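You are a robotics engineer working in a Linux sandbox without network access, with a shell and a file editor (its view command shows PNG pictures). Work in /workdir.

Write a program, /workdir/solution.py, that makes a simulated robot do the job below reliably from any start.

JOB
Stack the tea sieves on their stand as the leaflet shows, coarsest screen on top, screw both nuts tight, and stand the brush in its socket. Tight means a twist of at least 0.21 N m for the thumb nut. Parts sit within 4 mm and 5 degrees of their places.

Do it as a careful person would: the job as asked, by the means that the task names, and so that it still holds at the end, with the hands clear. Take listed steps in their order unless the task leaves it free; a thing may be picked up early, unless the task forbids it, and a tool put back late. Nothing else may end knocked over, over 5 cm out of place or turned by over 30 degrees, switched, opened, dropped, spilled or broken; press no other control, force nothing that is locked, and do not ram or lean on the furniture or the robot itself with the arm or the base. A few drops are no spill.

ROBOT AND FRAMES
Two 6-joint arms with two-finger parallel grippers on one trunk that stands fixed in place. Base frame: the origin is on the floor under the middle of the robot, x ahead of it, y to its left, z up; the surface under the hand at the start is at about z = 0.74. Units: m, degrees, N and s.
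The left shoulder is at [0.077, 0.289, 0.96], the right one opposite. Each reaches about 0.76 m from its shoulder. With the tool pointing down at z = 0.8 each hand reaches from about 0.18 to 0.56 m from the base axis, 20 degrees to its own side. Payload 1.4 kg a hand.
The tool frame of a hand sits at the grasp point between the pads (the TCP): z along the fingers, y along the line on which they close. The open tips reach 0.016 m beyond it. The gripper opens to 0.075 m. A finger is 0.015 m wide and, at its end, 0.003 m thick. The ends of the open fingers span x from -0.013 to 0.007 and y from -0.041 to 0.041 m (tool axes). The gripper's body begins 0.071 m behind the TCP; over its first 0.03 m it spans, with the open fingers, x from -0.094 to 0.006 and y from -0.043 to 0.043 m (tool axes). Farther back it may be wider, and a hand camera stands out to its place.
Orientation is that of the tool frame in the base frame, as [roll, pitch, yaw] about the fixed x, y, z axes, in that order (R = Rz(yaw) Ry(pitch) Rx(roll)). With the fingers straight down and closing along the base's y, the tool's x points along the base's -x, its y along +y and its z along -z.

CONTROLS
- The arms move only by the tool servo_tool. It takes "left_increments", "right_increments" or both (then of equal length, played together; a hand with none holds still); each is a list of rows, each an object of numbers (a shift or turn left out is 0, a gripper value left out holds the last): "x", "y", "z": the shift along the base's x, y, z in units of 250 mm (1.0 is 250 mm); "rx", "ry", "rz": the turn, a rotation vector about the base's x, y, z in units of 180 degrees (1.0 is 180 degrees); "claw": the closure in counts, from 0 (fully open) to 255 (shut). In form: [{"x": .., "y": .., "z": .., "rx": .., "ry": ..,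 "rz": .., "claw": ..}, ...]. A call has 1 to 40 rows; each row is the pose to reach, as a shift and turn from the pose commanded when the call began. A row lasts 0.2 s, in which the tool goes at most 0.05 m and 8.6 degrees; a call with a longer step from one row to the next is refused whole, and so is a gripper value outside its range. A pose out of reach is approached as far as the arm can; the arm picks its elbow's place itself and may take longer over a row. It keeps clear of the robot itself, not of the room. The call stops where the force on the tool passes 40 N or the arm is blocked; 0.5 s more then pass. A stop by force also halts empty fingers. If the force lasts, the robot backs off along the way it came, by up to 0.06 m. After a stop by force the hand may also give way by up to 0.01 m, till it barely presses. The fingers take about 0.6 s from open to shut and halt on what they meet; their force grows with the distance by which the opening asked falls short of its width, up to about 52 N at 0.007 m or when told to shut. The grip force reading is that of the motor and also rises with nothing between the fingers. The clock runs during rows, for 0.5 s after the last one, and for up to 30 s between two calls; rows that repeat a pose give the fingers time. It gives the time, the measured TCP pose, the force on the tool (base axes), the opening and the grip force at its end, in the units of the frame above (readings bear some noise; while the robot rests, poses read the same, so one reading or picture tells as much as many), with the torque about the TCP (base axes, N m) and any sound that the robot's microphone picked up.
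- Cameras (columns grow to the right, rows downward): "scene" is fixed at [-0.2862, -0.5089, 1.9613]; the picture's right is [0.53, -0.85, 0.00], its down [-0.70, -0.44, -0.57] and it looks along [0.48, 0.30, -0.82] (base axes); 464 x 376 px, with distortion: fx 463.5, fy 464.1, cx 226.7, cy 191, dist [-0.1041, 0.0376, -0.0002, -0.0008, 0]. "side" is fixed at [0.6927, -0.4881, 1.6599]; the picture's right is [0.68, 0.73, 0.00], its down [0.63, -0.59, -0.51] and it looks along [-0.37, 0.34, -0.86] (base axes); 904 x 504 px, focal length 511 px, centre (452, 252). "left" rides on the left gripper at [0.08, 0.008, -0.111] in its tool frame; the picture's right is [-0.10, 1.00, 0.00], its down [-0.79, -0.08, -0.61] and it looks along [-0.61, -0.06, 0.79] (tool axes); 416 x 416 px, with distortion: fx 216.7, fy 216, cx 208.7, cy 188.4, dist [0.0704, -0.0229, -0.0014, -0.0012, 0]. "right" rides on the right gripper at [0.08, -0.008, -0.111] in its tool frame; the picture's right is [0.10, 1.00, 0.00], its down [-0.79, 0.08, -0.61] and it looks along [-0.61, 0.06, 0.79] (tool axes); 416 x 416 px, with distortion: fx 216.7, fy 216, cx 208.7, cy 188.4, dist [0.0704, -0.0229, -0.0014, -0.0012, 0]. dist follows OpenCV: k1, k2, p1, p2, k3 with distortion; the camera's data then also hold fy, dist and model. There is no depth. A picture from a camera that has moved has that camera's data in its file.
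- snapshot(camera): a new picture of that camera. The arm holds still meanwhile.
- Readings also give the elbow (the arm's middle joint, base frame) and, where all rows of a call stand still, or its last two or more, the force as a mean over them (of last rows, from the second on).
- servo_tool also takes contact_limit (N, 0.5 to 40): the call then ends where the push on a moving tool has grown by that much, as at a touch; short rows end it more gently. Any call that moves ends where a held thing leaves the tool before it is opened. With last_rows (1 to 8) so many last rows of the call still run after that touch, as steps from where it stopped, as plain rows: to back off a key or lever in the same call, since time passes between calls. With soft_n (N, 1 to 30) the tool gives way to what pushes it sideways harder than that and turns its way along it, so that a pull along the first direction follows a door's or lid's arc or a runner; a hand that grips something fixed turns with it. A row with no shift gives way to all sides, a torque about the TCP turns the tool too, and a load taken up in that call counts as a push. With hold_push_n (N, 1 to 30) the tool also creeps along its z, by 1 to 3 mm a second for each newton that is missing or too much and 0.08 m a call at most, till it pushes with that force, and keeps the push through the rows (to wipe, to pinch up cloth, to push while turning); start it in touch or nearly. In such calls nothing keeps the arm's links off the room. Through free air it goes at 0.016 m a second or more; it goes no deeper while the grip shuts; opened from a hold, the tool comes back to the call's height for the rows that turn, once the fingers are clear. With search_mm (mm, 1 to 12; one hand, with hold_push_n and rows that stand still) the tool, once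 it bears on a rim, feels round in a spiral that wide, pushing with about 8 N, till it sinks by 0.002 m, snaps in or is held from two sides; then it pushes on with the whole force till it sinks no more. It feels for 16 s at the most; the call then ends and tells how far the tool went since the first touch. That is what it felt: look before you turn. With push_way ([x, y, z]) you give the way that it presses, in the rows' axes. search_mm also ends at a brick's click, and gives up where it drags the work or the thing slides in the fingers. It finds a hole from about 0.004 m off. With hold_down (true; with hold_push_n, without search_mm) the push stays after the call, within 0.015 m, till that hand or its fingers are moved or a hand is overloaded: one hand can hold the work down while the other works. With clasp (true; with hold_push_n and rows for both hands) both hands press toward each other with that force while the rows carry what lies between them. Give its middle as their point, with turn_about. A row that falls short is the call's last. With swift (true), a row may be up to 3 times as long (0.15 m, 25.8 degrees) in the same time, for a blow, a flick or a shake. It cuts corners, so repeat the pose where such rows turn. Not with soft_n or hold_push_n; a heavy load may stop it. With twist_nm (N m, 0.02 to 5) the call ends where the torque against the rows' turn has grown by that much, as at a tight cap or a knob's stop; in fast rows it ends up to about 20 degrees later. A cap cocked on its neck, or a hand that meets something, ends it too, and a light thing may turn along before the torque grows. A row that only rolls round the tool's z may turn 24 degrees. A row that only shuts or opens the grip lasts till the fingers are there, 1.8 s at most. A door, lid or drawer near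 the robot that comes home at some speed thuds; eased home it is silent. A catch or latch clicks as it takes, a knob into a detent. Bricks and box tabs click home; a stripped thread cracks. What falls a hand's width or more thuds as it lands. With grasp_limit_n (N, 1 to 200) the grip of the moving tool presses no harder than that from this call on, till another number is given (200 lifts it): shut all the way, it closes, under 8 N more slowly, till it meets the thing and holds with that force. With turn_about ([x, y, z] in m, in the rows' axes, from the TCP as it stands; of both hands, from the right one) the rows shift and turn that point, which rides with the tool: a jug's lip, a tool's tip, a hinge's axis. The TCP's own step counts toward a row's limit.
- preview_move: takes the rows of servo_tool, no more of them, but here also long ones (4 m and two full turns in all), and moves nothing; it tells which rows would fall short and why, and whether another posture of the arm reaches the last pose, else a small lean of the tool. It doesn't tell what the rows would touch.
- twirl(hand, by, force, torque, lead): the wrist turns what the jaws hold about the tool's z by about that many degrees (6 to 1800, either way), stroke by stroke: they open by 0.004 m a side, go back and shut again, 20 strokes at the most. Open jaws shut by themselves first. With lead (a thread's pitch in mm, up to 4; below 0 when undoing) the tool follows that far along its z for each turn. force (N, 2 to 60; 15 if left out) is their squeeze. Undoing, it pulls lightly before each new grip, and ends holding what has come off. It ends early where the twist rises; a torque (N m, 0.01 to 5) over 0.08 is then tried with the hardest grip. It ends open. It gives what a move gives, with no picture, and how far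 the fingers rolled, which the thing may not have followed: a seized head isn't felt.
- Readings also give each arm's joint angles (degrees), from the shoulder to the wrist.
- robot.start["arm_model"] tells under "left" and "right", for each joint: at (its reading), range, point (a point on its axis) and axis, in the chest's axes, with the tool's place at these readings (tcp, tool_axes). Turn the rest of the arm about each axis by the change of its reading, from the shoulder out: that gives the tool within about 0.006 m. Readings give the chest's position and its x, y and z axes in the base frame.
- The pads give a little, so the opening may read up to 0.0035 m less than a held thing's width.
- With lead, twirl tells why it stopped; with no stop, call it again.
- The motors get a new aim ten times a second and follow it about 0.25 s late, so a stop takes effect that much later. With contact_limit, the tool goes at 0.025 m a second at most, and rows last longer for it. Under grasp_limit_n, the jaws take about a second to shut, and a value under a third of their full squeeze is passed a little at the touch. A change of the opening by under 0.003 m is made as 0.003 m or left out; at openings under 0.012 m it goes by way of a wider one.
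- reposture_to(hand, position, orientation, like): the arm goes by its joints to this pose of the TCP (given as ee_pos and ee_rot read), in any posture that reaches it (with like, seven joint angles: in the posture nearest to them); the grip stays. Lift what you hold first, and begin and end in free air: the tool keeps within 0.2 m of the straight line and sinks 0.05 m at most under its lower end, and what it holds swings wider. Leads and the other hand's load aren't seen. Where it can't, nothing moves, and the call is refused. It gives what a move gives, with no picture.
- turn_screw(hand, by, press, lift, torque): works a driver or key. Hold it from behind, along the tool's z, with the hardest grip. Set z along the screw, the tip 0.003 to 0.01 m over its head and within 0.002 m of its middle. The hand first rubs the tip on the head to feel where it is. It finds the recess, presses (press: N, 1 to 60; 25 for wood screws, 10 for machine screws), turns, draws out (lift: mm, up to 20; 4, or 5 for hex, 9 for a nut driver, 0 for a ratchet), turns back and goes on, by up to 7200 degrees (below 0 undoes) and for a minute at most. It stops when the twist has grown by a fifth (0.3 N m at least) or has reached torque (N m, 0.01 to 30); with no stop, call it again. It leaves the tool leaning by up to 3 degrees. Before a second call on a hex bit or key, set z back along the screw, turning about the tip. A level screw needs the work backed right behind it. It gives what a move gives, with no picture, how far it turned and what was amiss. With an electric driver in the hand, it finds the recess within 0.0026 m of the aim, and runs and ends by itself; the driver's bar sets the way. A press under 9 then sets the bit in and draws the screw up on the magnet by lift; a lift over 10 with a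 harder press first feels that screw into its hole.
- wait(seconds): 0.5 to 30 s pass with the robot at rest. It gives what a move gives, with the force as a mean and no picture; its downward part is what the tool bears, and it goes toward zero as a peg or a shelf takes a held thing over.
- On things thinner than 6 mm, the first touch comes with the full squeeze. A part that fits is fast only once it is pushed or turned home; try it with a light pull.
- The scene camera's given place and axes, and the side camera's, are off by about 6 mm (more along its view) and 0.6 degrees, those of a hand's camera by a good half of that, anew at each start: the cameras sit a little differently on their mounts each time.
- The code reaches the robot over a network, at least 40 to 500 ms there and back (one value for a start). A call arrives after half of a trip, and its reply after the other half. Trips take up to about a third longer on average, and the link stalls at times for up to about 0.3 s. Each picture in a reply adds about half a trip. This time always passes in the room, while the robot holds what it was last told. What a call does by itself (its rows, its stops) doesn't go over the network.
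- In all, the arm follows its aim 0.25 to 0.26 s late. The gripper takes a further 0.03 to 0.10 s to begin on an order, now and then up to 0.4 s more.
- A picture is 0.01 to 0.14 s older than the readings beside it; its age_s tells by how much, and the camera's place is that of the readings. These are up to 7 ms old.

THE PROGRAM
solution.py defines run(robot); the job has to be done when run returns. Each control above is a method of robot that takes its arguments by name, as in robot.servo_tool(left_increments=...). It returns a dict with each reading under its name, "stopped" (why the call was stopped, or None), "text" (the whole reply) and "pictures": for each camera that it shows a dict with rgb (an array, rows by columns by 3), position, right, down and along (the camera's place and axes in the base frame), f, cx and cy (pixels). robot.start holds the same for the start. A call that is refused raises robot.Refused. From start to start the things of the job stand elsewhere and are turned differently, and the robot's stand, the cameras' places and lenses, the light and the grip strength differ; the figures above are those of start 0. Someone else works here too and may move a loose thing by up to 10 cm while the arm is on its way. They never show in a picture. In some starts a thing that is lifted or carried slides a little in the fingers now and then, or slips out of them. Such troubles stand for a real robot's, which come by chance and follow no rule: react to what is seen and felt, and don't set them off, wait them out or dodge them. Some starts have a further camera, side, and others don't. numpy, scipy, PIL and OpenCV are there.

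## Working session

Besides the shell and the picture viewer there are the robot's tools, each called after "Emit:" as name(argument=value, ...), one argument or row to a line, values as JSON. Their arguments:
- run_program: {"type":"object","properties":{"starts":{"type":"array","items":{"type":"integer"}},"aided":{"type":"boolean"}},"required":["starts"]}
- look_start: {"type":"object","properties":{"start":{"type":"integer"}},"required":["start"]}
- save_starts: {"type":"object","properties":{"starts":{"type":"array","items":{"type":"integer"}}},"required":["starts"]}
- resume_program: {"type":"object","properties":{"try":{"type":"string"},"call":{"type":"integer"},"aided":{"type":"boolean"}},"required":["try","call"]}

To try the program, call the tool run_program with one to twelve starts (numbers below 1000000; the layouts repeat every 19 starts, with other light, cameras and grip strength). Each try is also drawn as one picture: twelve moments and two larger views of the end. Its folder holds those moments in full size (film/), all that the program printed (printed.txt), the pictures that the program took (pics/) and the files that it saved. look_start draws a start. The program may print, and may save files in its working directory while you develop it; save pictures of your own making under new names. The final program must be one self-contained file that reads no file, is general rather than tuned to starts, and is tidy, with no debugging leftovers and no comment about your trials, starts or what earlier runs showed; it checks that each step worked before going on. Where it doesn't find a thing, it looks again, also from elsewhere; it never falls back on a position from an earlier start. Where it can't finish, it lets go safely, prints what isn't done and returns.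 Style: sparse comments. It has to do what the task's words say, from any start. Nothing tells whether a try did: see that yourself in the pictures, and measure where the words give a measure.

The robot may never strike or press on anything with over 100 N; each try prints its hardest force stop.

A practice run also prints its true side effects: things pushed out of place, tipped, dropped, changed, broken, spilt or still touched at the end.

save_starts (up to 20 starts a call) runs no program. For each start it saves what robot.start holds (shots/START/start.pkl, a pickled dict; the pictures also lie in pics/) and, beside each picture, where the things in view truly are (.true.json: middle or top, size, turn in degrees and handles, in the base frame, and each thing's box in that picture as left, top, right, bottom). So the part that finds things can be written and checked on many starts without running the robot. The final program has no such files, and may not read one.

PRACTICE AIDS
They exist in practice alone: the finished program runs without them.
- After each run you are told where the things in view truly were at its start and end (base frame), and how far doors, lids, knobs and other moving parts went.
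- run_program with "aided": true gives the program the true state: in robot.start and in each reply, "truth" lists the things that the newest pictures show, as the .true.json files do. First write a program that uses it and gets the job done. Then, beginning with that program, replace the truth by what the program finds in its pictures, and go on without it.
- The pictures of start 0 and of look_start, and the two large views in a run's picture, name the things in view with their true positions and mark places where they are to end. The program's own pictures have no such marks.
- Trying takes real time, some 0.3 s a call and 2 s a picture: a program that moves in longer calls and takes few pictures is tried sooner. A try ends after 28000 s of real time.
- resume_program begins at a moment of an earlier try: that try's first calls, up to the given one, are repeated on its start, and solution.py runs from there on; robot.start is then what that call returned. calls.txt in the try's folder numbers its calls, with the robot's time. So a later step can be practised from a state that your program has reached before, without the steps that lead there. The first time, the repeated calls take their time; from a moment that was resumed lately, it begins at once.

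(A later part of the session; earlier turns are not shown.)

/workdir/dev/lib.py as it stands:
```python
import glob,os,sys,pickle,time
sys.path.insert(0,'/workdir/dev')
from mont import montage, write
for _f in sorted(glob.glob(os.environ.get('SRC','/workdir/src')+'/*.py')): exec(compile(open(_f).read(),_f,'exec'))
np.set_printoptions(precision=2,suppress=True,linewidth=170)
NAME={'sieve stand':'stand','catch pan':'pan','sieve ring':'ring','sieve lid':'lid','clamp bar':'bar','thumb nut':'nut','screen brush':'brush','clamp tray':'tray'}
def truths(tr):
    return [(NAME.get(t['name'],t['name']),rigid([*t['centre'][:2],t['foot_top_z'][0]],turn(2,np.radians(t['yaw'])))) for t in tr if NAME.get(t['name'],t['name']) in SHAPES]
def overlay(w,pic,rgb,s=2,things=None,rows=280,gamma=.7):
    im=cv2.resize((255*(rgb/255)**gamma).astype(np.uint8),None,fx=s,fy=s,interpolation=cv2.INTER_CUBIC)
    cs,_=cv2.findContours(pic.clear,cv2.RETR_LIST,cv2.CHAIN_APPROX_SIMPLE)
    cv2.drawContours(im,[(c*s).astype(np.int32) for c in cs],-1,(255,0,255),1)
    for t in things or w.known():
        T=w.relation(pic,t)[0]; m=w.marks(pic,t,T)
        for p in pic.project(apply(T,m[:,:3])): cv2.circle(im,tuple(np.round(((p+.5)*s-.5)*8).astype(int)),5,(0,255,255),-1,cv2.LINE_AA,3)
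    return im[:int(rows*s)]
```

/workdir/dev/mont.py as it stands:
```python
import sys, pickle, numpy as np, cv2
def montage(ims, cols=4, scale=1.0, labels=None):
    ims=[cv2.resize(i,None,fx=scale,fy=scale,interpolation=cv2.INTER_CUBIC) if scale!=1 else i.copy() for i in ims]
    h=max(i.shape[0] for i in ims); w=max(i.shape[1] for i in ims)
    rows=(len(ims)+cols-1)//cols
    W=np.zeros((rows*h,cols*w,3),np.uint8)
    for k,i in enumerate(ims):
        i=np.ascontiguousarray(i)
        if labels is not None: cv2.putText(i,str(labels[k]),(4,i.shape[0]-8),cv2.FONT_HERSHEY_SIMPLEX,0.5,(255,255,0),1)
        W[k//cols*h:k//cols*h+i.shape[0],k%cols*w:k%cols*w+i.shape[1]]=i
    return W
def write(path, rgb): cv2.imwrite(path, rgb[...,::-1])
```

```bash
cd /workdir && cat src/d_world.py
```

```text
# ---------------------------------------------------------------- what is known of the arms and the parts

PARTS = ("stand", "pan", "ring", "ring", "ring", "fine screen", "medium screen", "coarse screen", "lid", "bar",
         "nut", "nut", "brush")
FIRST_SHAPE = {"bar": "bar on blocks"}
SHAPE_ERROR = spread(0.15, 0.1)
DRIFT = spread(0.7, 0.2)
JOLT = spread(4, 4)
SEATED_PLAY = spread((0.7, 0.7, 0.5), (2, 2, 0))
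SLIP = spread((5, 0.7, 5), (2, 10, 2))


class Frame:
    """A pose that hangs on a parent's, with six slots in the world's Kalman filter."""

    def __init__(self, world, parent=None, local=np.eye(4), covariance=spread(0, 0)):
        self.world, self.slots = world, world.allot(self, 6)
        self.hang(parent, local, covariance)

    def hang(self, parent, local, covariance):
        self.parent, self.local = parent, local
        self.world.P[self.slots], self.world.P[:, self.slots] = 0, 0
        self.doubt(covariance)

    def doubt(self, covariance):
        self.world.P[self.slots, self.slots] += covariance

    def pose(self):
        return self.parent.pose() @ self.local if self.parent else self.local

    def place(self):
        return self.pose()[:3, 3]

    def jacobian(self):
        J = self.parent.jacobian() if self.parent else np.zeros((6, len(self.world.P)))
        J[:, self.slots] += adjoint(self.pose())
        return J

    def absorb(self, change):
        self.local = self.local @ twist(change)


class Linkage:
    """The true tool pose for a reading: joint offsets, the mount's shift and tilt, and sag."""

    def __init__(self, world, hand, reading):
        self.world, self.hand, self.slots = world, hand, world.allot(self, 15)
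        self.errors = np.r_[np.zeros(9), np.radians([0, -0.65, 0, 0.25, 0, 0.3])]
        deviation = np.r_[np.radians([0.6] * 3 + [2.8] * 3), 0.01, 0.005, 0.005, np.radians([0.4] * 3 + [0.25] * 3)]
        world.P[self.slots, self.slots] = np.diag(deviation ** 2)
        self.q = joints(hand, reading)

    def bends(self, q, e):
        upper, fore, last = np.sin([q[..., 1], q[..., 1] + q[..., 2] - ELBOW_BEND, q[..., 1:4].sum(-1)])
        sag = e[..., 12:] * np.stack([upper + 0.7 * fore, fore, last], -1)
        return e[..., :6] + sag @ np.eye(6)[1:4]

    def mount(self, e):
        base = rigid(arm_base(self.hand))
        return base @ twist(e[..., 6:12]) @ inverse(base)

    def pose(self, e=None):
        e = self.errors if e is None else e
        return self.mount(e) @ forward(self.hand, self.q + self.bends(self.q, e))

    def joints_for(self, T):
        q = joints(self.hand, inverse(self.mount(self.errors)) @ T)
        return q - self.bends(q - self.errors[:6], self.errors)

    def jacobian(self):
        J = np.zeros((6, len(self.world.P)))
        J[:, self.slots] = untwist(self.pose(self.errors + 1e-5 * np.eye(15)) @ inverse(self.pose())).T / 1e-5
        return J

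    def absorb(self, change):
        self.errors = self.errors + change


class Tool(Frame):
    def __init__(self, world, hand, start):
        self.hand, self.reading, self.opening = hand, read_pose(start, hand), start[hand + "_grip_width"]
        super().__init__(world, Linkage(world, hand, self.reading), np.eye(4), DRIFT)
        self.mount = inverse(self.reading) @ camera_pose(start["pictures"][hand])
        self.camera = Frame(world, self, self.mount, spread((3, 3, 4), 0.35))
        self.fingers = Thing(world, "fingers", open_fingers(), self)
        self.finger_looks = 0

    def read(self, reading):
        """Takes a new reading; the part of the error that no model explains fades with the way gone."""
        step = untwist(inverse(self.reading) @ reading)
        self.reading, self.parent.q = reading, joints(self.hand, reading)
        keep = np.exp(-np.linalg.norm(step[:3]) / 0.06 - np.linalg.norm(step[3:]) / 0.3)
        self.local = twist(keep * untwist(self.local))
        self.world.P[self.slots] *= keep
        self.world.P[:, self.slots] *= keep
        self.doubt((1 - keep ** 2) * DRIFT)

    def joints_for(self, T):
        return self.parent.joints_for(T @ inverse(self.local))


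class Thing(Frame):
    def __init__(self, world, name, shape, parent=None):
        super().__init__(world, parent)
        self.name, self.shape = name, shape
        self.known = self.seen = False
        self.lost, self.match, self.seats = True, None, {}

    def move_to(self, parent, covariance):
        self.hang(parent, inverse(parent.pose()) @ self.pose() if parent else self.pose(), covariance)

    def held(self):
        return isinstance(self.parent, Tool)

    def middle(self):
        return apply(self.pose(), UP * self.shape.height / 2)

    def may_have_fallen(self):
        return self.known and bool(self.shape.tumbles)

    def in_own_axes(self, covariance):
        """Carries the covariance of a twist over from the parent's frame."""
        G = adjoint(inverse(self.local))
        return G @ covariance @ G.T


class World:
    def __init__(self, start):
        self.P, self.owners = np.zeros((0, 0)), []
        self.tools = {hand: Tool(self, hand, start) for hand in HANDS}
        self.things = [Thing(self, name, SHAPES[FIRST_SHAPE.get(name, name)]) for name in (*PARTS, "tray")]
        *self.parts, self.tray = self.things
        self.stand, self.back, self.slack = self.things[0], 0.0, 0.0
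        self.parts[-1].seats[self.tray] = rigid((*HOLDER, TRAY_FLOOR))
        self.plinth = Thing(self, "plinth", Shape(0.5, 0.86, [], [Box(PLINTH.low, PLINTH.high + (0.012, 0, 0.004))]))

    def allot(self, owner, size):
        self.P = np.pad(self.P, (0, size))
        self.owners.append(owner)
        return slice(len(self.P) - size, len(self.P))

    def known(self):
        return [thing for thing in self.things if thing.known]

    def picture(self, hand, shot):
        tool, picture = self.tools[hand], Picture(shot)
        tool.read(camera_pose(shot) @ inverse(tool.mount))
        picture.tool = tool
        if tool.opening > OPEN - 0.002 and tool.finger_looks < 3:
            tool.finger_looks += 1
            self.fuse(picture, tool.fingers, self.compare(picture, tool.fingers))
        to_camera = inverse(tool.camera.local)
        for side in (1, -1):
            for rows in (FINGER[:3], FINGER[2:]):
                picture.blind(apply(to_camera, [(x, side * (tool.opening / 2 + y), z) for z, back, thick in rows
                                                for x in (back, FINGER_FRONT) for y in (0, thick)]), 3)
        picture.clear[int(picture.project(apply(to_camera, [-0.094, 0, -0.046]))[1]):] = 0
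        return picture

    def marks(self, picture, thing, T):
        """The marks of a thing that the camera can see if it lies at T in the camera's frame."""
        eye = inverse(T)[:3, 3]
        marks = thing.shape.outline(eye, MARK_SPACING * np.linalg.norm(eye) / picture.focal[0])
        marks = marks[picture.shows(apply(T, marks[:, :3]))]
        if thing is picture.tool.fingers:
            return marks
        marks = marks[~thing.shape.hides(eye, marks[:, :3], -0.0004)]
        camera = picture.tool.camera.pose()
        for other in self.known() + [self.plinth]:
            if other is not thing and not (other.lost and other.known) and len(marks):
                back = inverse(other.pose()) @ camera
                marks = marks[~other.shape.hides(back[:3, 3], apply(back @ T, marks[:, :3]), 0.001)]
        return marks

    def relation(self, picture, thing):
        camera, T = picture.tool.camera, thing.pose()
        return inverse(camera.pose()) @ T, adjoint(inverse(T)) @ (thing.jacobian() - camera.jacobian())

    def expected(self, picture, thing):
        T, H = self.relation(picture, thing)
        return T, H @ self.P @ H.T + SHAPE_ERROR

    def compare(self, picture, thing, more=0.0):
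        T, covariance = self.expected(picture, thing)
        return Match(picture.in_tint(thing.shape.tint), T, covariance + more, lambda T: self.marks(picture, thing, T))

    def share_shown(self, picture, thing):
        """The share of a thing's outline that is in the picture and not behind something else."""
        T = self.relation(picture, thing)[0]
        eye = inverse(T)[:3, 3]
        if T[2, 3] < 0 or np.linalg.norm(eye) > 0.5:
            return 0.0
        whole = thing.shape.outline(eye, MARK_SPACING * np.linalg.norm(eye) / picture.focal[0])
        return len(self.marks(picture, thing, T)) / max(1, np.sum(~thing.shape.hides(eye, whole[:, :3], -0.0004)))

    def fuse(self, picture, thing, match):
        """An iterated Kalman update with a match."""
        if match.count == 0:
            return
        done = np.zeros(len(self.P))
        for _ in range(3):
            T, H = self.relation(picture, thing)
            shared = self.P @ H.T
            gain = shared @ np.linalg.inv(np.eye(6) + match.information @ (H @ shared + SHAPE_ERROR))
            change = gain @ (match.pull - match.information @ (untwist(inverse(match.expected) @ T) - H @ done))
            for owner in self.owners:
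                owner.absorb((change - done)[owner.slots])
            small, done = np.abs(change - done).max() < 0.002, change
            if small:
                break
        self.P = self.P - gain @ match.information @ shared.T
        self.P = (self.P + self.P.T) / 2

    def track(self, picture):
        """Fits all known things in the picture, the stand first, and notes which are not where they were."""
        shown = {thing: self.share_shown(picture, thing) for thing in self.known() if not (thing.lost and thing.shape.tumbles)}
        for thing in self.things:
            thing.seen, thing.match = False, None
        for thing in sorted(shown, key=lambda thing: -shown[thing] * thing.shape.radius):
            if shown[thing] < 0.12:
                continue
            match = self.compare(picture, thing)
            if match.count and (match.quality < 0.65 or match.surprise > 25) and shown[thing] > 0.3:
                jolt = thing.in_own_axes(SLIP) if thing.held() else JOLT
                jolted = self.compare(picture, thing, jolt)
                if (jolted.quality > max(match.quality + 0.17 * (match.surprise < 25) - 0.02, 0.7)
                        and jolted.likeness > 0.6 * thing.shape.sure):
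                    match = jolted
                    if match.chi_square(self.expected(picture, thing)[1]) > 20:
                        thing.doubt(jolt)
                    match.surprise = 0
            thing.match = match
            thing.seen = match.quality > 0.6 and match.surprise < 30 and match.likeness > 0.4 * thing.shape.sure
            if thing.lost:
                thing.seen = thing.seen and match.quality > 0.75 and shown[thing] > 0.5
            if thing.seen:
                thing.lost = False
                self.fuse(picture, thing, match)

    def discover(self, picture):
        """Looks over the whole picture for the things that are lost."""
        absent = set()
        for thing in sorted(self.things, key=lambda thing: (thing.name == "brush", thing is self.tray, thing.name == "pan")):
            if thing.lost and thing.shape not in absent and (self.stand.known or thing is self.stand):
                if not self.recognise(picture, thing):
                    absent.add(thing.shape)

    def recognise(self, picture, thing):
        shape, before, found = thing.shape, (thing.parent, thing.local), []
        wide, spin = (4, 0) if shape.round else (12, 5)
        flat = spread((wide, wide, 0.7), (0.3, 0.3, spin))
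        guesses = [(parent, local, SEATED_PLAY, 0.1) for parent, local in thing.seats.items() if parent.known]
        for T in self.candidates(picture, thing) if thing.known or not thing.seats else ():
            turned = [T] if shape.tumbles else [T, T @ rigid(R=turn(2, np.pi))]
            if thing.known and not shape.tumbles:
                turned = [max(turned, key=lambda T: T[:3, 0] @ thing.pose()[:3, 0])]
            guesses += [(None, T, flat, 0.1) if tilt_of(T) < 0.1 else (None, T, JOLT, 0.0) for T in turned]
        for parent, T, covariance, liking in guesses + [(*before, JOLT, 0.0)] * thing.may_have_fallen():
            thing.hang(parent, T, covariance)
            match = self.compare(picture, thing)
            thing.hang(parent, T @ twist(match.twist), covariance)
            if self.convinces(picture, thing, match):
                found.append((match.likeness + match.quality + liking, parent, T, covariance, match))
        if not found:
            expected = bool(guesses and thing.seats and not thing.known)
            thing.hang(*(guesses[0][:3] if expected else (*before, JOLT if shape.tumbles else flat)))
            thing.known |= expected
            return False
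        _, parent, T, covariance, thing.match = max(found, key=lambda entry: entry[0])
        anywhere = spread((100, 100, 0), (0, 0, 6 * spin)) + thing.may_have_fallen() * spread(4, 4)
        thing.hang(parent, T, covariance + (parent is None) * anywhere)
        self.fuse(picture, thing, thing.match)
        self.back = max(self.back, thing.place()[0] + 0.1)
        thing.known, thing.seen, thing.lost = True, True, False
        return True

    def convinces(self, picture, thing, match):
        """Whether a match is good enough to find a lost thing by; less is asked where it was to be expected."""
        asked = 0.7 if thing.parent or thing.known and thing is self.stand else 0.9 if thing.may_have_fallen() else 1
        if match.quality < max(0.85 * asked, 0.75) or match.likeness < asked * thing.shape.sure or match.count < asked * 15:
            return False
        telling = match.hits[np.isin(match.edges, thing.shape.telling) | (thing.known and not thing.shape.tumbles)]
        at_seat = any(np.linalg.norm(apply(parent.pose(), local[:3, 3]) - thing.place()) < 0.025
                      for parent, local in thing.seats.items())
        return (len(telling) >= 6 and telling.mean() > 0.6 and self.share_shown(picture, thing) > asked * 0.5
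                and (at_seat or self.vacant(thing, thing.pose()[None])[0] and self.explained(picture, thing) < 0.45)
                and not self.is_ring(picture, thing))

    def vacant(self, thing, poses):
        """Whether a thing can lie at poses without its middle being in another part."""
        middles, clear = poses[:, :3, 3] + poses[:, :3, 2] * thing.shape.height / 2, np.ones(len(poses), bool)
        for other in self.parts:
            if not other.lost and thing is not self.tray:
                solid = other.shape.solids[0]
                if other.shape.round:
                    solid = Tube(-0.01, solid.high, solid.outer, solid.inner if thing.shape.radius < solid.inner else -1)
                clear &= solid.distance(apply(inverse(other.pose()), middles)) > 0.001
        return clear

    def explained(self, picture, thing):
        """The share of a thing's edges that lie on those of the things which were seen in the picture."""
        def pixels(thing):
            T = self.relation(picture, thing)[0]
            return picture.project(apply(T, self.marks(picture, thing, T)[:, :3]))

        others = np.concatenate([np.full((1, 2), -9)] + [pixels(other) for other in self.things if other.seen])
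        return np.mean(np.linalg.norm(pixels(thing)[:, None] - others, axis=-1).min(1) < 0.6 * MARK_SPACING)

    def levels(self, p):
        """The heights of the highest known things under points."""
        z = np.full(len(p), TABLE)
        for other in self.things:
            for solid in other.shape.solids if not other.lost else ():
                top = np.ravel(solid.high)[-1]
                under = solid.distance(apply(inverse(other.pose()), p) * (1, 1, 0) + UP * top) < 0.005
                z[under] = np.maximum(z[under], other.place()[2] + top)
        return z

    def is_ring(self, picture, thing):
        """Whether what looks like the pan shows a ring's ledge."""
        if thing.name != "pan":
            return False
        shape, thing.shape = thing.shape, SHAPES["ring"]
        match = self.compare(picture, thing, spread((10, 10, 0), 0))
        thing.shape = shape
        return match.quality > 0.85 and match.likeness > SHAPES["ring"].sure

    def ways_to_lie(self, picture, thing):
        """Guesses all over the picture: upright on the table, or in any way and on anything if the thing may have fallen."""
        shape, fallen, centre = thing.shape, thing.may_have_fallen(), picture.tool.place()
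        grid = np.arange(-0.3, 0.3, 0.003 if shape.radius < 0.02 else 0.005 if shape.round else 0.007)
        p = np.stack(np.meshgrid(centre[0] + grid, centre[1] + grid, TABLE + shape.rest), -1).reshape(-1, 3)
        if fallen:
            high = np.c_[p[:, :2], self.levels(p)]
            p = np.r_[p, high[high[:, 2] > p[:, 2] + 0.004]]
        p = np.concatenate([p] + [apply(parent.pose() @ local, RANDOM.normal(0, 0.006, (500, 3)))
                                  for parent, local in thing.seats.items()])
        local = apply(inverse(picture.tool.camera.pose()), p + UP * min(shape.height, 0.03))
        p = p[(picture.shows(local) | (thing is self.tray)) & (np.linalg.norm(local, axis=1) < 0.5 - 0.08 * fallen)]
        tilts = np.repeat(shape.tumbles if fallen else 0, 3 if not shape.round or fallen and shape.radius > 0.02 else 1)
        ways = np.c_[np.repeat(p, len(tilts), 0), np.zeros((len(p) * len(tilts), 2))]
        ways[:, 3], ways[:, 4] = RANDOM.uniform(0, 2 * np.pi, len(ways)), np.tile(np.radians(tilts), len(p))
        return ways[self.vacant(thing, shape.lying(ways)) | bool(thing.seats)]

    def candidates(self, picture, thing):
        """The likeliest poses for a thing, sifted from coarse to fine."""
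        shape, fallen, ways, best = thing.shape, thing.may_have_fallen(), self.ways_to_lie(picture, thing), []
        picture = picture.in_tint(shape.tint)
        size, camera = max(shape.radius, shape.height / 2 * shape.round), picture.tool.camera.pose()
        coarse = [(5, 25, 0.003)] if not shape.round else [(3.5, 25, 0.003)] * (fallen and size > 0.02) + [(2.5, 25, 0.003)]
        for blur, keep, jitter in coarse + [(2.5, 10, 0.002), (1.5, 7, 0.001), (1, 7, 0)]:
            if len(ways) == 0:
                break
            poses, leaning = shape.lying(ways), np.abs(np.sin(2 * ways[:, 4])) > 1e-6
            # A flat part that is seen edge on is like any straight line.
            edge_on = (poses[:, :3, 2] * unit(camera[:3, 3] - poses[:, :3, 3])).sum(1) < 0.45
            score = likenesses(picture, shape, inverse(camera) @ poses, blur) - leaning * (0.04 + edge_on * (shape.radius > 0.02))
            order, groups = np.argsort(-score)[:3000], []
            while len(order) and len(groups) < 6 + 6 * fallen:
                near = np.linalg.norm(ways[order, :2] - ways[order[0], :2], axis=1) < min(size, 0.04)
                near &= (poses[order, :3, 2] @ poses[order[0], :3, 2] > 0.85) & (leaning[order] == leaning[order[0]])
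                groups.append(order[near][:keep])
                order = order[~near]
            best = [poses[group[0]] for group in groups[:4 + 4 * fallen] if score[group[0]] > 0.3 * shape.sure]
            kept = np.repeat(np.concatenate(groups), 12 + 12 * fallen)
            steps = RANDOM.normal(0, jitter, (len(kept), 5)) * np.where(leaning[kept, None], 1, (1, 1, 0, 1, 0))
            steps *= (size / shape.radius, 1, 0.5, 1.5 / size, 0.8 / size)
            ways = ways[kept] + np.c_[(turn(2, ways[kept, 3]) @ steps[:, :3, None])[..., 0], steps[:, 3:]]
        return best
```

```bash
cd /workdir && for s in 65 66 67 68 69 70 71 72 73 74; do echo == $s; grep -n "recognised brush\|survey\|find brush" runs/023_start$s/trace.txt | head -4; done; cat dev/rp.py; cat dev/t10.py
```

```text
== 65
9:      recognised brush [360.  66. 795.] tilt 1 0.86
15:@10 survey, unknown: []
== 66
7:      recognised brush [ 351. -147.  795.] tilt 0 0.89
15:@12 survey, unknown: []
146:@365 find brush
== 67
6:      recognised brush [327. -51. 795.] tilt 0 0.77
15:@10 survey, unknown: []
179:@497 find brush
180:      recognised brush [ 367. -439.  742.] tilt 88 0.98
== 68
6:      recognised brush [363.   6. 795.] tilt 0 0.82
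15:@10 survey, unknown: []
159:@389 find brush
160:      recognised brush [467.  27. 770.] tilt 74 0.93
== 69
6:      recognised brush [253. -44. 795.] tilt 0 0.82
15:@18 survey, unknown: []
137:@372 find brush
138:      recognised brush [329. -35. 754.] tilt 84 0.88
== 70
13:      recognised brush [341.  90. 756.] tilt 86 0.86
15:@10 survey, unknown: []
117:@380 find brush
== 71
4:      recognised brush [266. -47. 795.] tilt 0 0.96
15:@18 survey, unknown: []
154:      recognised brush [251. 137. 794.] tilt 1 0.81
160:@394 find brush
== 72
8:      recognised brush [367. -98. 795.] tilt 0 0.82
15:@12 survey, unknown: []
142:@349 find brush
143:      recognised brush [451. -97. 753.] tilt 88 0.92
== 73
13:      recognised brush [278. -19. 752.] tilt 89 0.93
15:@18 survey, unknown: []
125:      recognised brush [151. -83. 772.] tilt 106 0.86
== 74
6:      recognised brush [ 310. -146.  795.] tilt 0 0.97
15:@12 survey, unknown: []
165:@435 find brush
166:      recognised brush [ 424. -107.  744.] tilt 84 0.95
"""Replays a run with its own solution.py: rp.py RUN [first call] [last call] [scale] -> tmp/a.png; env CODE=file replays other code."""
import sys,os,pickle,io,contextlib
sys.path.insert(0,'/workdir/dev')
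from mont import montage, write
RUN=sys.argv[1]; arg=lambda k,d: float(sys.argv[k]) if len(sys.argv)>k else d
FIRST,LAST,SCALE=int(arg(2,0)),int(arg(3,1e6)),arg(4,1.3)
_src=open(os.environ.get('CODE',f'/workdir/runs/{RUN}/solution.py')).read()
exec(compile(_src,'solution.py','exec'))
np.set_printoptions(precision=2,suppress=True,linewidth=170)
_lib=open('/workdir/dev/lib.py').read(); exec(_lib[_lib.index('NAME='):])
LOG,MARKS=pickle.load(open(f'/workdir/runs/{RUN}/log.pkl','rb'))
class End(BaseException): pass
class Replay:
    Refused=type('Refused',(Exception,),{})
    def __init__(s): s.start=LOG[0][2]; s.log=[LOG[0]]; s.marks={}
    def __getattr__(s,name):
        def call(**kw):
            k=len(s.log)
            if k>=len(LOG) or k>LAST: raise End()
            if LOG[k][0]!=name: print('DIVERGED at',k,name,LOG[k][0]); raise End()
            s.log.append(LOG[k]); return LOG[k][2]
        return call
R=Replay(); IMS=[]; LB=[]; SNAPS=[]
_track=World.track
def track(w,pic,*a,**k):
    r=_track(w,pic,*a,**k); k=len(R.log)-1; globals()['W']=w
    if k>=FIRST and LOG[k][0]=='snapshot':
        shot=LOG[k][2]['pictures'][LOG[k][1]['camera']]
        IMS.append(overlay(w,pic,shot['rgb'],SCALE,rows=262) if not os.environ.get('RAW') else cv2.resize((255*(shot['rgb'][:262]/255)**.7).astype(np.uint8),None,fx=SCALE,fy=SCALE,interpolation=cv2.INTER_CUBIC)); LB.append(k)
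        if 'HOOK' in globals(): HOOK(w,pic,k)
        if os.environ.get('V'): print(' @',k,' '.join(f'{t.name}:{t.match.quality:.2f}/{t.match.likeness:.2f}/{t.match.surprise:.0f}/{t.match.count}{"" if t.seen else "!"}' for t in w.things if t.match and t.match.count))
    return r
World.track=track
if os.environ.get('HOOK'): exec(open(os.environ['HOOK']).read())
try:
    with contextlib.redirect_stdout(io.StringIO() if os.environ.get('Q') else sys.stdout): main(R)
except End: pass
except Trouble as e: print('Trouble',e)
if 'DONE' in globals(): DONE()
if IMS and not os.environ.get('NOPIC'): write('/workdir/tmp/a.png',montage(IMS[-int(os.environ.get('N',12)):],int(1700//(416*SCALE)),1,LB[-int(os.environ.get('N',12)):]))
"""t10.py RUN...: survey on logged pictures with the present code."""
exec(open('/workdir/dev/lib.py').read())
IM=[];LB=[]
for run in sys.argv[1:]:
    L=pickle.load(open(f'runs/{run}/log.pkl','rb')); L,M=L if isinstance(L,tuple) else (L,{}); w=World(L[0][2]); t0=time.time()
    end=min(M) if M else 99
    tr=truths([t for t in L[0][2]['truth'] if 'yaw' in t]); out=[]
    for k,e in enumerate(L[:max(end,12)+1]):
        if e[0]!='snapshot': continue
        h=e[1]['camera']; shot=e[2]['pictures'][h]; pic=w.picture(h,shot); w.track(pic); before=[t for t in w.things if not t.known]; w.discover(pic)
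        out+=[f"{k}:{t.name}({t.match.quality:.2f},{t.match.likeness:.2f})" for t in before if t.known and t.match and t.name in ("stand","nut")]
        if k in (4,8): IM.append(overlay(w,pic,shot['rgb'],1,rows=262)); LB.append(run[4:]+f' {k}')
    off=w.stand.place()-[T for n,T in tr if n=='stand'][0][:3,3]
    err=[(t.name,min([np.linalg.norm(t.place()-off-T[:3,3]) for n,T in tr if n==t.name]+[9])) for t in w.known()]
    print(run,round(time.time()-t0),'s unknown',[t.name for t in w.things if not t.known],'off',[(n,round(d*1e3)) for n,d in err if d>.009],*out,flush=True)
write('tmp/a.png',montage(IM,4,1,LB))
```

```bash
cd /workdir && cat src/b_shapes.py; sed -n 1,200p src/a_geom.py | grep -n "def forward" -A32
```

```text
# ---------------------------------------------------------------- shapes
# A part's origin is the middle of its underside. An edge's colour is its Lab step from outside to inside.

LIGHT, DARK, ANY = (1, 0, 0), (-1, 0, 0), (0, 0, 0)
GREEN, WOOD, BROWN, BRASS = (0, -1, -0.5), (0, -0.5, 1), (-0.4, 0.1, 1), (0, -0.3, 1)
NEAR, FAR = 1, -1
STUDS = np.array([[0.08, 0.0], [-0.08, 0.0]])
SOCKET, HOLDER = np.array([0.078, -0.0465]), np.array([0.085, -0.031])
TRAY_FLOOR = 0.004


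class Circle:
    def __init__(self, z, r, colour, facing=0, at=(0, 0)):
        self.centre, self.r, self.colour, self.facing = np.array([*at, z]), r, colour, facing

    def marks(self, eye, spacing):
        """Points on the edge, with the ways along it and out of it."""
        a = np.linspace(0, 2 * np.pi, max(12, int(2 * np.pi * self.r / spacing)), endpoint=False)
        out = np.stack([np.cos(a), np.sin(a), 0 * a], -1)
        return self.centre + self.r * out, np.cross(UP, out), out


class Flanks:
    facing = 0

    def __init__(self, low, high, r, colour, at=(0, 0)):
        self.low, self.high, self.r, self.colour, self.at = low, high, r, colour, np.array([*at, 0])

    def marks(self, eye, spacing):
        d = eye - self.at
        away = np.hypot(d[0], d[1])
        n = max(3, int((self.high - self.low) / spacing * away / np.hypot(away, d[2] - self.high)))
        a = np.arctan2(d[1], d[0]) + np.repeat([1, -1], n) * np.arccos(min(self.r / away, 1))
        out = np.stack([np.cos(a), np.sin(a), 0 * a], -1)
        z = np.tile(self.low + (np.arange(n) + 0.5) / n * (self.high - self.low), 2)
        return self.at + self.r * out + z[:, None] * UP, np.tile(UP, (2 * n, 1)), out


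class Seam:
    """The near half of a change of colour round a shaft, with the outside below."""
    facing = 0

    def __init__(self, z, r, colour):
        self.z, self.r, self.colour = z, r, colour

    def marks(self, eye, spacing):
        a = np.arctan2(eye[1], eye[0]) + np.linspace(-0.9, 0.9, max(3, int(2 * self.r / spacing)))
        way = np.stack([np.cos(a), np.sin(a), 0 * a], -1)
        return self.r * way + self.z * UP, np.cross(UP, way), np.tile(-UP, (len(a), 1))


class Line:
    def __init__(self, a, b, out, colour, facing=0):
        self.a, self.b, self.out, self.colour, self.facing = np.array(a), np.array(b), out, colour, facing

    def marks(self, eye, spacing):
        n = max(2, int(np.linalg.norm(self.b - self.a) / spacing))
        u = (np.arange(n)[:, None] + 0.5) / n
        return self.a + u * (self.b - self.a), np.tile(unit(self.b - self.a), (n, 1)), np.tile(self.out, (n, 1))


def rectangle(a, b, z, colour, facing=0, corner=0.003):
    return [edge for s in (1, -1) for edge in (
        Line((s * a, corner - b, z), (s * a, b - corner, z), (s, 0, 0), colour, facing),
        Line((corner - a, s * b, z), (a - corner, s * b, z), (0, s, 0), colour, facing))]


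class Tube:
    def __init__(self, low, high, outer, inner=-1.0, at=(0, 0)):
        self.low, self.high, self.outer, self.inner, self.at = low, high, outer, inner, np.array(at)

    def distance(self, p):
        r = np.hypot(p[..., 0] - self.at[0], p[..., 1] - self.at[1])
        return beyond(np.maximum(r - self.outer, self.inner - r),
                      np.maximum(p[..., 2] - self.high, self.low - p[..., 2]))

    def balls(self):
        if self.outer < 0.012:
            return np.array([(*self.at, z, self.outer) for z in np.arange(self.low + self.outer, self.high, 0.008)])
        return np.array([(self.outer * np.cos(a), self.outer * np.sin(a), z, 0) for z in (self.low, self.high)
                         for a in np.arange(0, 2 * np.pi, 0.012 / self.outer)])

    def blocks(self, p, way, start, end, pad):
        t = (np.array([[self.low - pad], [self.high + pad]]) - p[:, 2]) / way[:, 2]
        a, b = np.maximum(t.min(0), start), np.minimum(t.max(0), end)
        q, e = p[:, :2] - self.at, way[:, :2]
        nearest = np.clip(-(q * e).sum(1) / (e * e).sum(1), a, b)
        r = np.linalg.norm(q + e * np.stack([nearest, a, b])[..., None], axis=-1)
        return (b > a) & (r[0] < self.outer + pad) & (r[1:].max(0) > self.inner - pad)


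class Box:
    def __init__(self, low, high):
        self.low, self.high = np.array(low), np.array(high)

    def distance(self, p):
        d = np.maximum(p - self.high, self.low - p)
        return beyond(beyond(d[..., 0], d[..., 1]), d[..., 2])

    def balls(self):
        r = (self.high[2] - self.low[2]) / 2
        x, y = (np.linspace(self.low[k] + r, self.high[k] - r, n) for k, n in ((0, 19), (1, 3)))
        return np.array([(a, b, self.low[2] + r, r) for a in x for b in y])

    def blocks(self, p, way, start, end, pad):
        t = np.stack([self.low - pad - p, self.high + pad - p]) / way
        return np.minimum(t.max(0).min(1), end) > np.maximum(t.min(0).max(1), start)


def beyond(a, b):
    return np.hypot(np.maximum(a, 0), np.maximum(b, 0)) + np.minimum(np.maximum(a, b), 0)


class Shape:
    """Edges and solids of a part. rest is its height over the table at first, sure a convincing likeness, telling the
    numbers of the edges that tell which way round it stands, and tumbles the tilts at which it may land after a fall."""

    def __init__(self, radius, height, edges, solids, faint=(), rest=TRAY_FLOOR, sure=0.42, round_=True, telling=range(99),
                 tumbles=(0, 8, 16, 25, 34, 43), tint=None):
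        self.radius, self.height, self.solids, self.tint = radius, height, solids, tint
        self.edges, self.clear_edges = [*edges, *faint], len(edges)
        self.rest, self.sure, self.round, self.telling, self.tumbles = rest, sure, round_, telling, tumbles

    def lying(self, ways):
        """Poses for rows of x, y, the level under the part, its bearing and its tilt (the bar's is about its length)."""
        R, middle = turn(2, ways[:, 3]) @ turn(int(self.round), ways[:, 4]), UP * self.height / 2
        lift = 100 - np.min([solid.distance(middle - 100 * R[:, 2]) for solid in self.solids], 0)
        return rigid(ways[:, :3] + lift[:, None] * UP - R @ middle, R)

    def outline(self, eye, spacing):
        """Marks seen from eye: place, way along (the inside to its left), colour, edge number, whether it must show."""
        parts = []
        for k, edge in enumerate(self.edges):
            p, along, out = edge.marks(eye, spacing)
            to_eye = unit(eye - p)
            keep = ((out * to_eye).sum(1) - 0.05) * edge.facing * to_eye[:, 2] >= 0
            along = along * np.where((np.cross(out, along) * to_eye).sum(1) < 0, -1, 1)[:, None]
            colour = unit(np.array(edge.colour, float))
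            parts.append(np.c_[p, along, np.tile([*colour, k, k < self.clear_edges], (len(p), 1))][keep])
        return np.concatenate(parts)

    def hides(self, eye, p, pad):
        length = np.linalg.norm(eye - p, axis=1)
        way = (eye - p) / length[:, None] + 1e-9
        start = 0.003 if pad <= 0 else 0.002 + pad
        return np.any([np.zeros(len(p), bool)] + [s.blocks(p, way, start, length, pad) for s in self.solids], 0)


def rim(z):
    return [Circle(z - 0.0008, 0.051, LIGHT, NEAR), Circle(z - 0.0002, 0.0506, LIGHT, FAR),
            Circle(z - 0.0002, 0.0474, ANY, NEAR), Circle(z - 0.0008, 0.047, DARK, FAR)]


def screen(colour):
    return Shape(0.0452, 0.024,
                 [Circle(0.0055, 0.0452, colour, FAR), Circle(0.003, 0.0452, colour, NEAR),
                  Circle(0.0055, 0.0385, -np.array(colour), NEAR), Circle(0.024, 0.0063, colour, FAR),
                  Flanks(0.008, 0.023, 0.0063, colour)],
                 [Tube(0, 0.005, 0.0452), Tube(0, 0.024, 0.0063)])


def bar(colour, rest):
    return Shape(0.098, 0.01,
                 rectangle(0.096, 0.019, 0.01, colour, FAR) + rectangle(0.096, 0.019, 0.0, colour, NEAR)
                 + [Circle(0.01, 0.0122, (-1, 0, -0.5))] + [Circle(0.01, 0.0046, DARK, 0, at) for at in STUDS],
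                 [Box((-0.096, -0.019, 0), (0.096, 0.019, 0.01))], rest=rest, sure=0.33, round_=False)


def brush(r, colour, head, **more):
    return Shape(0.01, 0.101,
                 [Flanks(0.002, 0.03, r, colour), Flanks(0.03, 0.063, r, colour), Circle(0.0005, r - 0.0003, colour, NEAR), *head],
                 [Tube(0, 0.077, 0.0068), Tube(0.077, 0.101, 0.0085)],
                 sure=0.33, tumbles=(0, 0, 30, 60, 82, 87, 90, 90, 90, 93, 98), **more)


def tray(a, b, pink=(0, 1, -0.6)):
    rims = [Box(*np.sort([(s * x, s * y, 0), (s * a, s * b, 0.0115)], 0))
            for s in (1, -1) for x, y in ((a - 0.004, -b), (-a, b - 0.004))]
    blocks = [Box((x - 0.004, 0.002, 0), (x + 0.004, 0.048, 0.016)) for x in (-0.05, 0.05)]
    return Shape(np.hypot(a, b), 0.024,
                 rectangle(a, b, 0.012, pink, FAR, 0.014) + rectangle(a, b, 0.007, pink, NEAR, 0.014)
                 + [Flanks(0.006, 0.023, 0.012, WOOD, HOLDER), Circle(0.024, 0.012, WOOD, FAR, HOLDER),
                    Circle(0.004, 0.012, WOOD, NEAR, HOLDER)],
                 [Box((-a, -b, 0), (a, b, TRAY_FLOOR)), Tube(0, 0.024, 0.012, 0.0075, HOLDER), *rims, *blocks],
                 rest=0.0, sure=0.3, round_=False, telling=range(8, 11), tumbles=())


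SHAPES = {
    "tray": tray(0.1125, 0.0575),
    "stand": Shape(
        0.119, 0.17,
        rectangle(0.1, 0.065, 0.0093, GREEN, FAR) + rectangle(0.0995, 0.0645, 0.004, GREEN, NEAR)
        + [Circle(0.0143, 0.0527, DARK, FAR), Flanks(0.012, 0.032, 0.0118, (0, 1, 1), SOCKET),
           Circle(0.0343, 0.0118, (0.5, 1, 1), FAR, SOCKET), Circle(0.0343, 0.0075, DARK, 0, SOCKET)]
        + [edge for at in STUDS for edge in (
            Circle(0.015, 0.0074, (1, 1, 0), 0, at), Flanks(0.02, 0.075, 0.0039, ANY, at),
            Flanks(0.075, 0.138, 0.0039, ANY, at), Circle(0.147, 0.0068, ANY, FAR, at),
            Flanks(0.152, 0.168, 0.0038, ANY, at), Circle(0.17, 0.003, ANY, FAR, at))],
        [Box((-0.1, -0.065, 0), (0.1, 0.065, 0.009)), Tube(0, 0.0343, 0.0118, 0.0075, SOCKET)]
        + [solid for at in STUDS for solid in (Tube(0, 0.17, 0.0039, at=at), Tube(0.143, 0.147, 0.0068, at=at))],
        [Circle(0.0143, 0.0565, LIGHT, NEAR), Circle(0.01, 0.0565, DARK, NEAR), Circle(0.0143, 0.0527, DARK, NEAR)],
        rest=0.0, sure=0.28, round_=False, telling=range(9, 12), tumbles=()),
    "pan": Shape(0.051, 0.03, rim(0.03), [Tube(0, 0.0295, 0.051, 0.047), Tube(0, 0.002, 0.051)],
                 [Flanks(0.003, 0.027, 0.051, ANY)], sure=0.38),
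    "ring": Shape(0.051, 0.042, rim(0.042) + [Circle(0.011, 0.0377, (-1, 0, -1))],
                  [Tube(0.008, 0.0415, 0.051, 0.047), Tube(0, 0.011, 0.046, 0.038)],
                  [Flanks(0.01, 0.039, 0.051, ANY)]),
    "fine screen": screen((0, 0.4, -1)),
    "medium screen": screen((0.3, 0, 1)),
    "coarse screen": screen((0, 1, 0.6)),
    "lid": Shape(0.051, 0.034,
                 [Circle(0.011, 0.051, ANY), Flanks(0.014, 0.032, 0.0076, DARK),
                  Circle(0.0335, 0.0076, DARK, FAR), Circle(0.012, 0.0076, DARK, NEAR)],
                 [Tube(0.008, 0.011, 0.051), Tube(0, 0.011, 0.046), Tube(0.01, 0.0335, 0.0076)], sure=0.5),
    "bar": bar(ANY, 0.0),
    "bar on blocks": bar(WOOD, 0.016),
    "nut": Shape(0.0145, 0.016,
                 [Circle(0.016, 0.0145, BRASS, FAR), Circle(0.006, 0.0145, BRASS, NEAR), Flanks(0.007, 0.015, 0.0145, BRASS),
                  Circle(0.016, 0.004, DARK), Circle(0.0, 0.004, DARK), Circle(0.0, 0.009, LIGHT, FAR)],
                 [Tube(0.006, 0.016, 0.0145), Tube(0, 0.006, 0.009)],
                 [Circle(0.016, 0.0143, ANY, NEAR), Circle(0.0, 0.009, ANY, NEAR)], tumbles=(0, 25, 47, 90, 90, 155, 180)),
    "brush": brush(0.0069, ANY, [Flanks(0.066, 0.076, 0.0072, ANY), Seam(0.065, 0.0071, (0.2, -0.4, -1)),
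                                 Seam(0.077, 0.0071, (-1, 0, 1))]),
    "fallen brush": brush(0.0065, LIGHT, [Seam(0.0645, 0.0069, (-0.4, -1, -0.4)), Seam(0.0785, 0.0072, (0.6, 1, 0.6))],
                          telling=(3, 4), tint=(0.25, 0.43)),
}

PLINTH = Box((-0.07, -0.44, 0.8), (0.165, 0.44, 0.86))
ARM_FEET = [Tube(0.86, 1.0, 0.068, at=arm_base(hand)[:2]) for hand in HANDS]

# A finger in the tool's frame: z, x of its back, thickness.
FINGER = np.array([[0.016, -0.003, 0.003], [0.004, -0.016, 0.005], [-0.016, -0.036, 0.008],
                   [-0.036, -0.058, 0.016], [-0.046, -0.092, 0.021], [-0.07, -0.092, 0.023]])
FINGER_FRONT, OPEN = 0.006, 0.075


def open_fingers():
    z, x = [0.0135, 0.008, 0.0, -0.01, -0.02, -0.03], [-0.0065, -0.0112, -0.0183, -0.0248, -0.0311, -0.0375]
    back = np.c_[x, np.full(6, OPEN / 2), z]
    z, y = [0.0135, 0.006, -0.004, -0.016, -0.028, -0.04], [0.0009, 0.0027, 0.0044, 0.0067, 0.0118, 0.0168]
    front = np.c_[np.full(6, FINGER_FRONT), OPEN / 2 + np.array(y), z]
    tip = np.array([[0.0027, OPEN / 2 + 0.0005, 0.016], [0.0027, OPEN / 2 + 0.002, 0.016]])
    return Shape(0.06, 0, [Line(a * (1, s, 1), b * (1, s, 1), np.multiply(out, (1, s, 1)), DARK)
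                           for line, out in ((back, (-1, -1, 0)), (front, (0, 1, 0)), (tip, (0, 0, 1)))
                           for a, b in zip(line, line[1:]) for s in (1, -1)], [], round_=False)
121:def forward(hand, q):
122-    """Tool poses for joint angles q (..., 6), signed alike for both arms."""
123-    a2, a3, a4 = q[..., 1], q[..., 1] + q[..., 2] - ELBOW_BEND, q[..., 1] + q[..., 2] + q[..., 3]
124-    r = SHOULDER + UPPER_ARM * np.sin(a2) + FOREARM * np.sin(a3) + WRIST * np.sin(a4)
125-    z = UPPER_ARM * np.cos(a2) + FOREARM * np.cos(a3) + WRIST * np.cos(a4)
126-    R = turn(2, q[..., 0]) @ turn(1, a4) @ turn(0, q[..., 4]) @ turn(2, q[..., 5])
127-    wrist = np.stack([r * np.cos(q[..., 0]), r * np.sin(q[..., 0]), z], -1)
128-    return rigid(arm_base(hand) + wrist + R @ WRIST_TO_TCP, R)
129-
130-
131-def joints(hand, T):
132-    """Joint angles for tool poses; the elbow comes out beyond straight where a pose is too far."""
133-    w = T[..., :3, 3] - T[..., :3, :3] @ WRIST_TO_TCP - arm_base(hand)
134-    q1 = np.arctan2(w[..., 1], w[..., 0])
135-    R = turn(2, -q1) @ T[..., :3, :3]
136-    a4 = np.arctan2(R[..., 0, 2], R[..., 2, 2]) % (2 * np.pi)
137-    q5 = -np.arcsin(np.clip(R[..., 1, 2], -1, 1))
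138-    q6 = np.arctan2(R[..., 1, 0], R[..., 1, 1])
139-    r = np.hypot(w[..., 0], w[..., 1]) - SHOULDER - WRIST * np.sin(a4)
140-    z = w[..., 2] - WRIST * np.cos(a4)
141-    c = (r * r + z * z - UPPER_ARM ** 2 - FOREARM ** 2) / (2 * UPPER_ARM * FOREARM)
142-    bend = np.arccos(np.clip(c, -1, 1)) - np.maximum(c - 1, 0)
143-    q2 = np.arctan2(r, z) - np.arctan2(FOREARM * np.sin(bend), UPPER_ARM + FOREARM * np.cos(bend))
144-    q3 = bend + ELBOW_BEND
145-    return np.stack([q1, q2, q3, a4 - q2 - q3, q5, q6], -1)
146-
147-
148-def read_pose(reply, hand):
149-    R = Rotation.from_euler("xyz", reply[hand + "_ee_rot"], degrees=True).as_matrix()
150-    return rigid(reply[hand + "_ee_pos"], R)
```

```bash
cd /workdir && sed -n 1,120p src/a_geom.py
```

```text
"""Stacks the tea sieves on their stand, clamps them and stands the brush in its socket."""
import copy
import itertools
import re

import cv2
import numpy as np
from scipy.sparse.csgraph import dijkstra
from scipy.spatial.transform import Rotation

HANDS = ("left", "right")
SIDE = {"left": 1, "right": -1}
TABLE = 0.74
UP = np.array([0.0, 0.0, 1.0])


# ---------------------------------------------------------------- geometry

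def turn(axis, angle):
    """Rotation matrices about a coordinate axis; the angle (radians) may be an array."""
    c, s = np.cos(angle), np.sin(angle)
    i, j = (axis + 1) % 3, (axis + 2) % 3
    R = np.zeros(np.shape(angle) + (3, 3))
    R[..., axis, axis] = 1
    R[..., i, i], R[..., i, j], R[..., j, i], R[..., j, j] = c, -s, s, c
    return R


def rigid(p=(0, 0, 0), R=np.eye(3)):
    p = np.asarray(p, float)
    T = np.zeros(np.broadcast_shapes(p.shape[:-1], R.shape[:-2]) + (4, 4))
    T[..., :3, :3], T[..., :3, 3], T[..., 3, 3] = R, p, 1
    return T


def inverse(T):
    R = np.swapaxes(T[..., :3, :3], -1, -2)
    return rigid(-(R @ T[..., :3, 3:])[..., 0], R)


def apply(T, points):
    return np.asarray(points) @ T[:3, :3].T + T[:3, 3]


def twist(v):
    v = np.array(v, float)
    return rigid(v[..., :3], Rotation.from_rotvec(v[..., 3:]).as_matrix())


def untwist(T):
    return np.concatenate([T[..., :3, 3], rotvec(T)], -1)


def adjoint(T):
    R = T[:3, :3]
    return np.block([[R, np.cross(T[:3, 3], R.T).T], [np.zeros((3, 3)), R]])


def spread(mm, degrees):
    """Covariance of a twist, from its deviations along and about each axis."""
    return np.diag(np.r_[np.broadcast_to(mm, 3) / 1000, np.radians(np.broadcast_to(degrees, 3))] ** 2 + 1e-14)


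def rotvec(R):
    return Rotation.from_matrix(R[..., :3, :3]).as_rotvec()


def shifted(T, d):
    return rigid(d) @ T


def raised(T, dz):
    return shifted(T, UP * dz)


def turned_about(T, point, R):
    return rigid(point, R) @ shifted(T, -np.asarray(point))


def yaw_of(T):
    return np.arctan2(T[1, 0], T[0, 0])


def tilt_of(T):
    return np.degrees(np.arccos(np.clip(T[2, 2], -1, 1)))


def wrap(angle):
    return (angle + np.pi) % (2 * np.pi) - np.pi


def unit(v):
    return v / (np.linalg.norm(v, axis=-1, keepdims=True) + 1e-12)


def pointing(azimuth, tilt, lean=0.0):
    """Tool axes: fingers down, tipped ahead by tilt and sideways by lean, facing azimuth (degrees)."""
    return turn(2, np.radians(azimuth)) @ turn(0, np.radians(lean)) @ turn(1, np.pi - np.radians(tilt))


def between(A, B, step=0.01, angle=4.0, least=1):
    """Poses on the straight way from A to B, without A."""
    d, r = B[:3, 3] - A[:3, 3], rotvec(B @ inverse(A))
    n = int(np.ceil(max(1, least, np.linalg.norm(d) / step, np.degrees(np.linalg.norm(r)) / angle)))
    u = np.arange(1, n + 1)[:, None] / n
    return rigid(A[:3, 3] + u * d, Rotation.from_rotvec(u * r).as_matrix() @ A[:3, :3])


# ---------------------------------------------------------------- arm kinematics

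SHOULDER, UPPER_ARM, FOREARM, ELBOW_BEND, WRIST = 0.02, 0.264, 0.2523, np.radians(13.76), 0.074
WRIST_TO_TCP = np.array([0.044, 0.0, 0.166])
JOINT_LOW = np.radians([-140, -88, 13.76, -88, -88, -118])
JOINT_HIGH = np.radians([140, 118, 175, 88, 88, 118])


def arm_base(hand):
    return np.array([0.06, 0.3 * SIDE[hand], 0.96])
```

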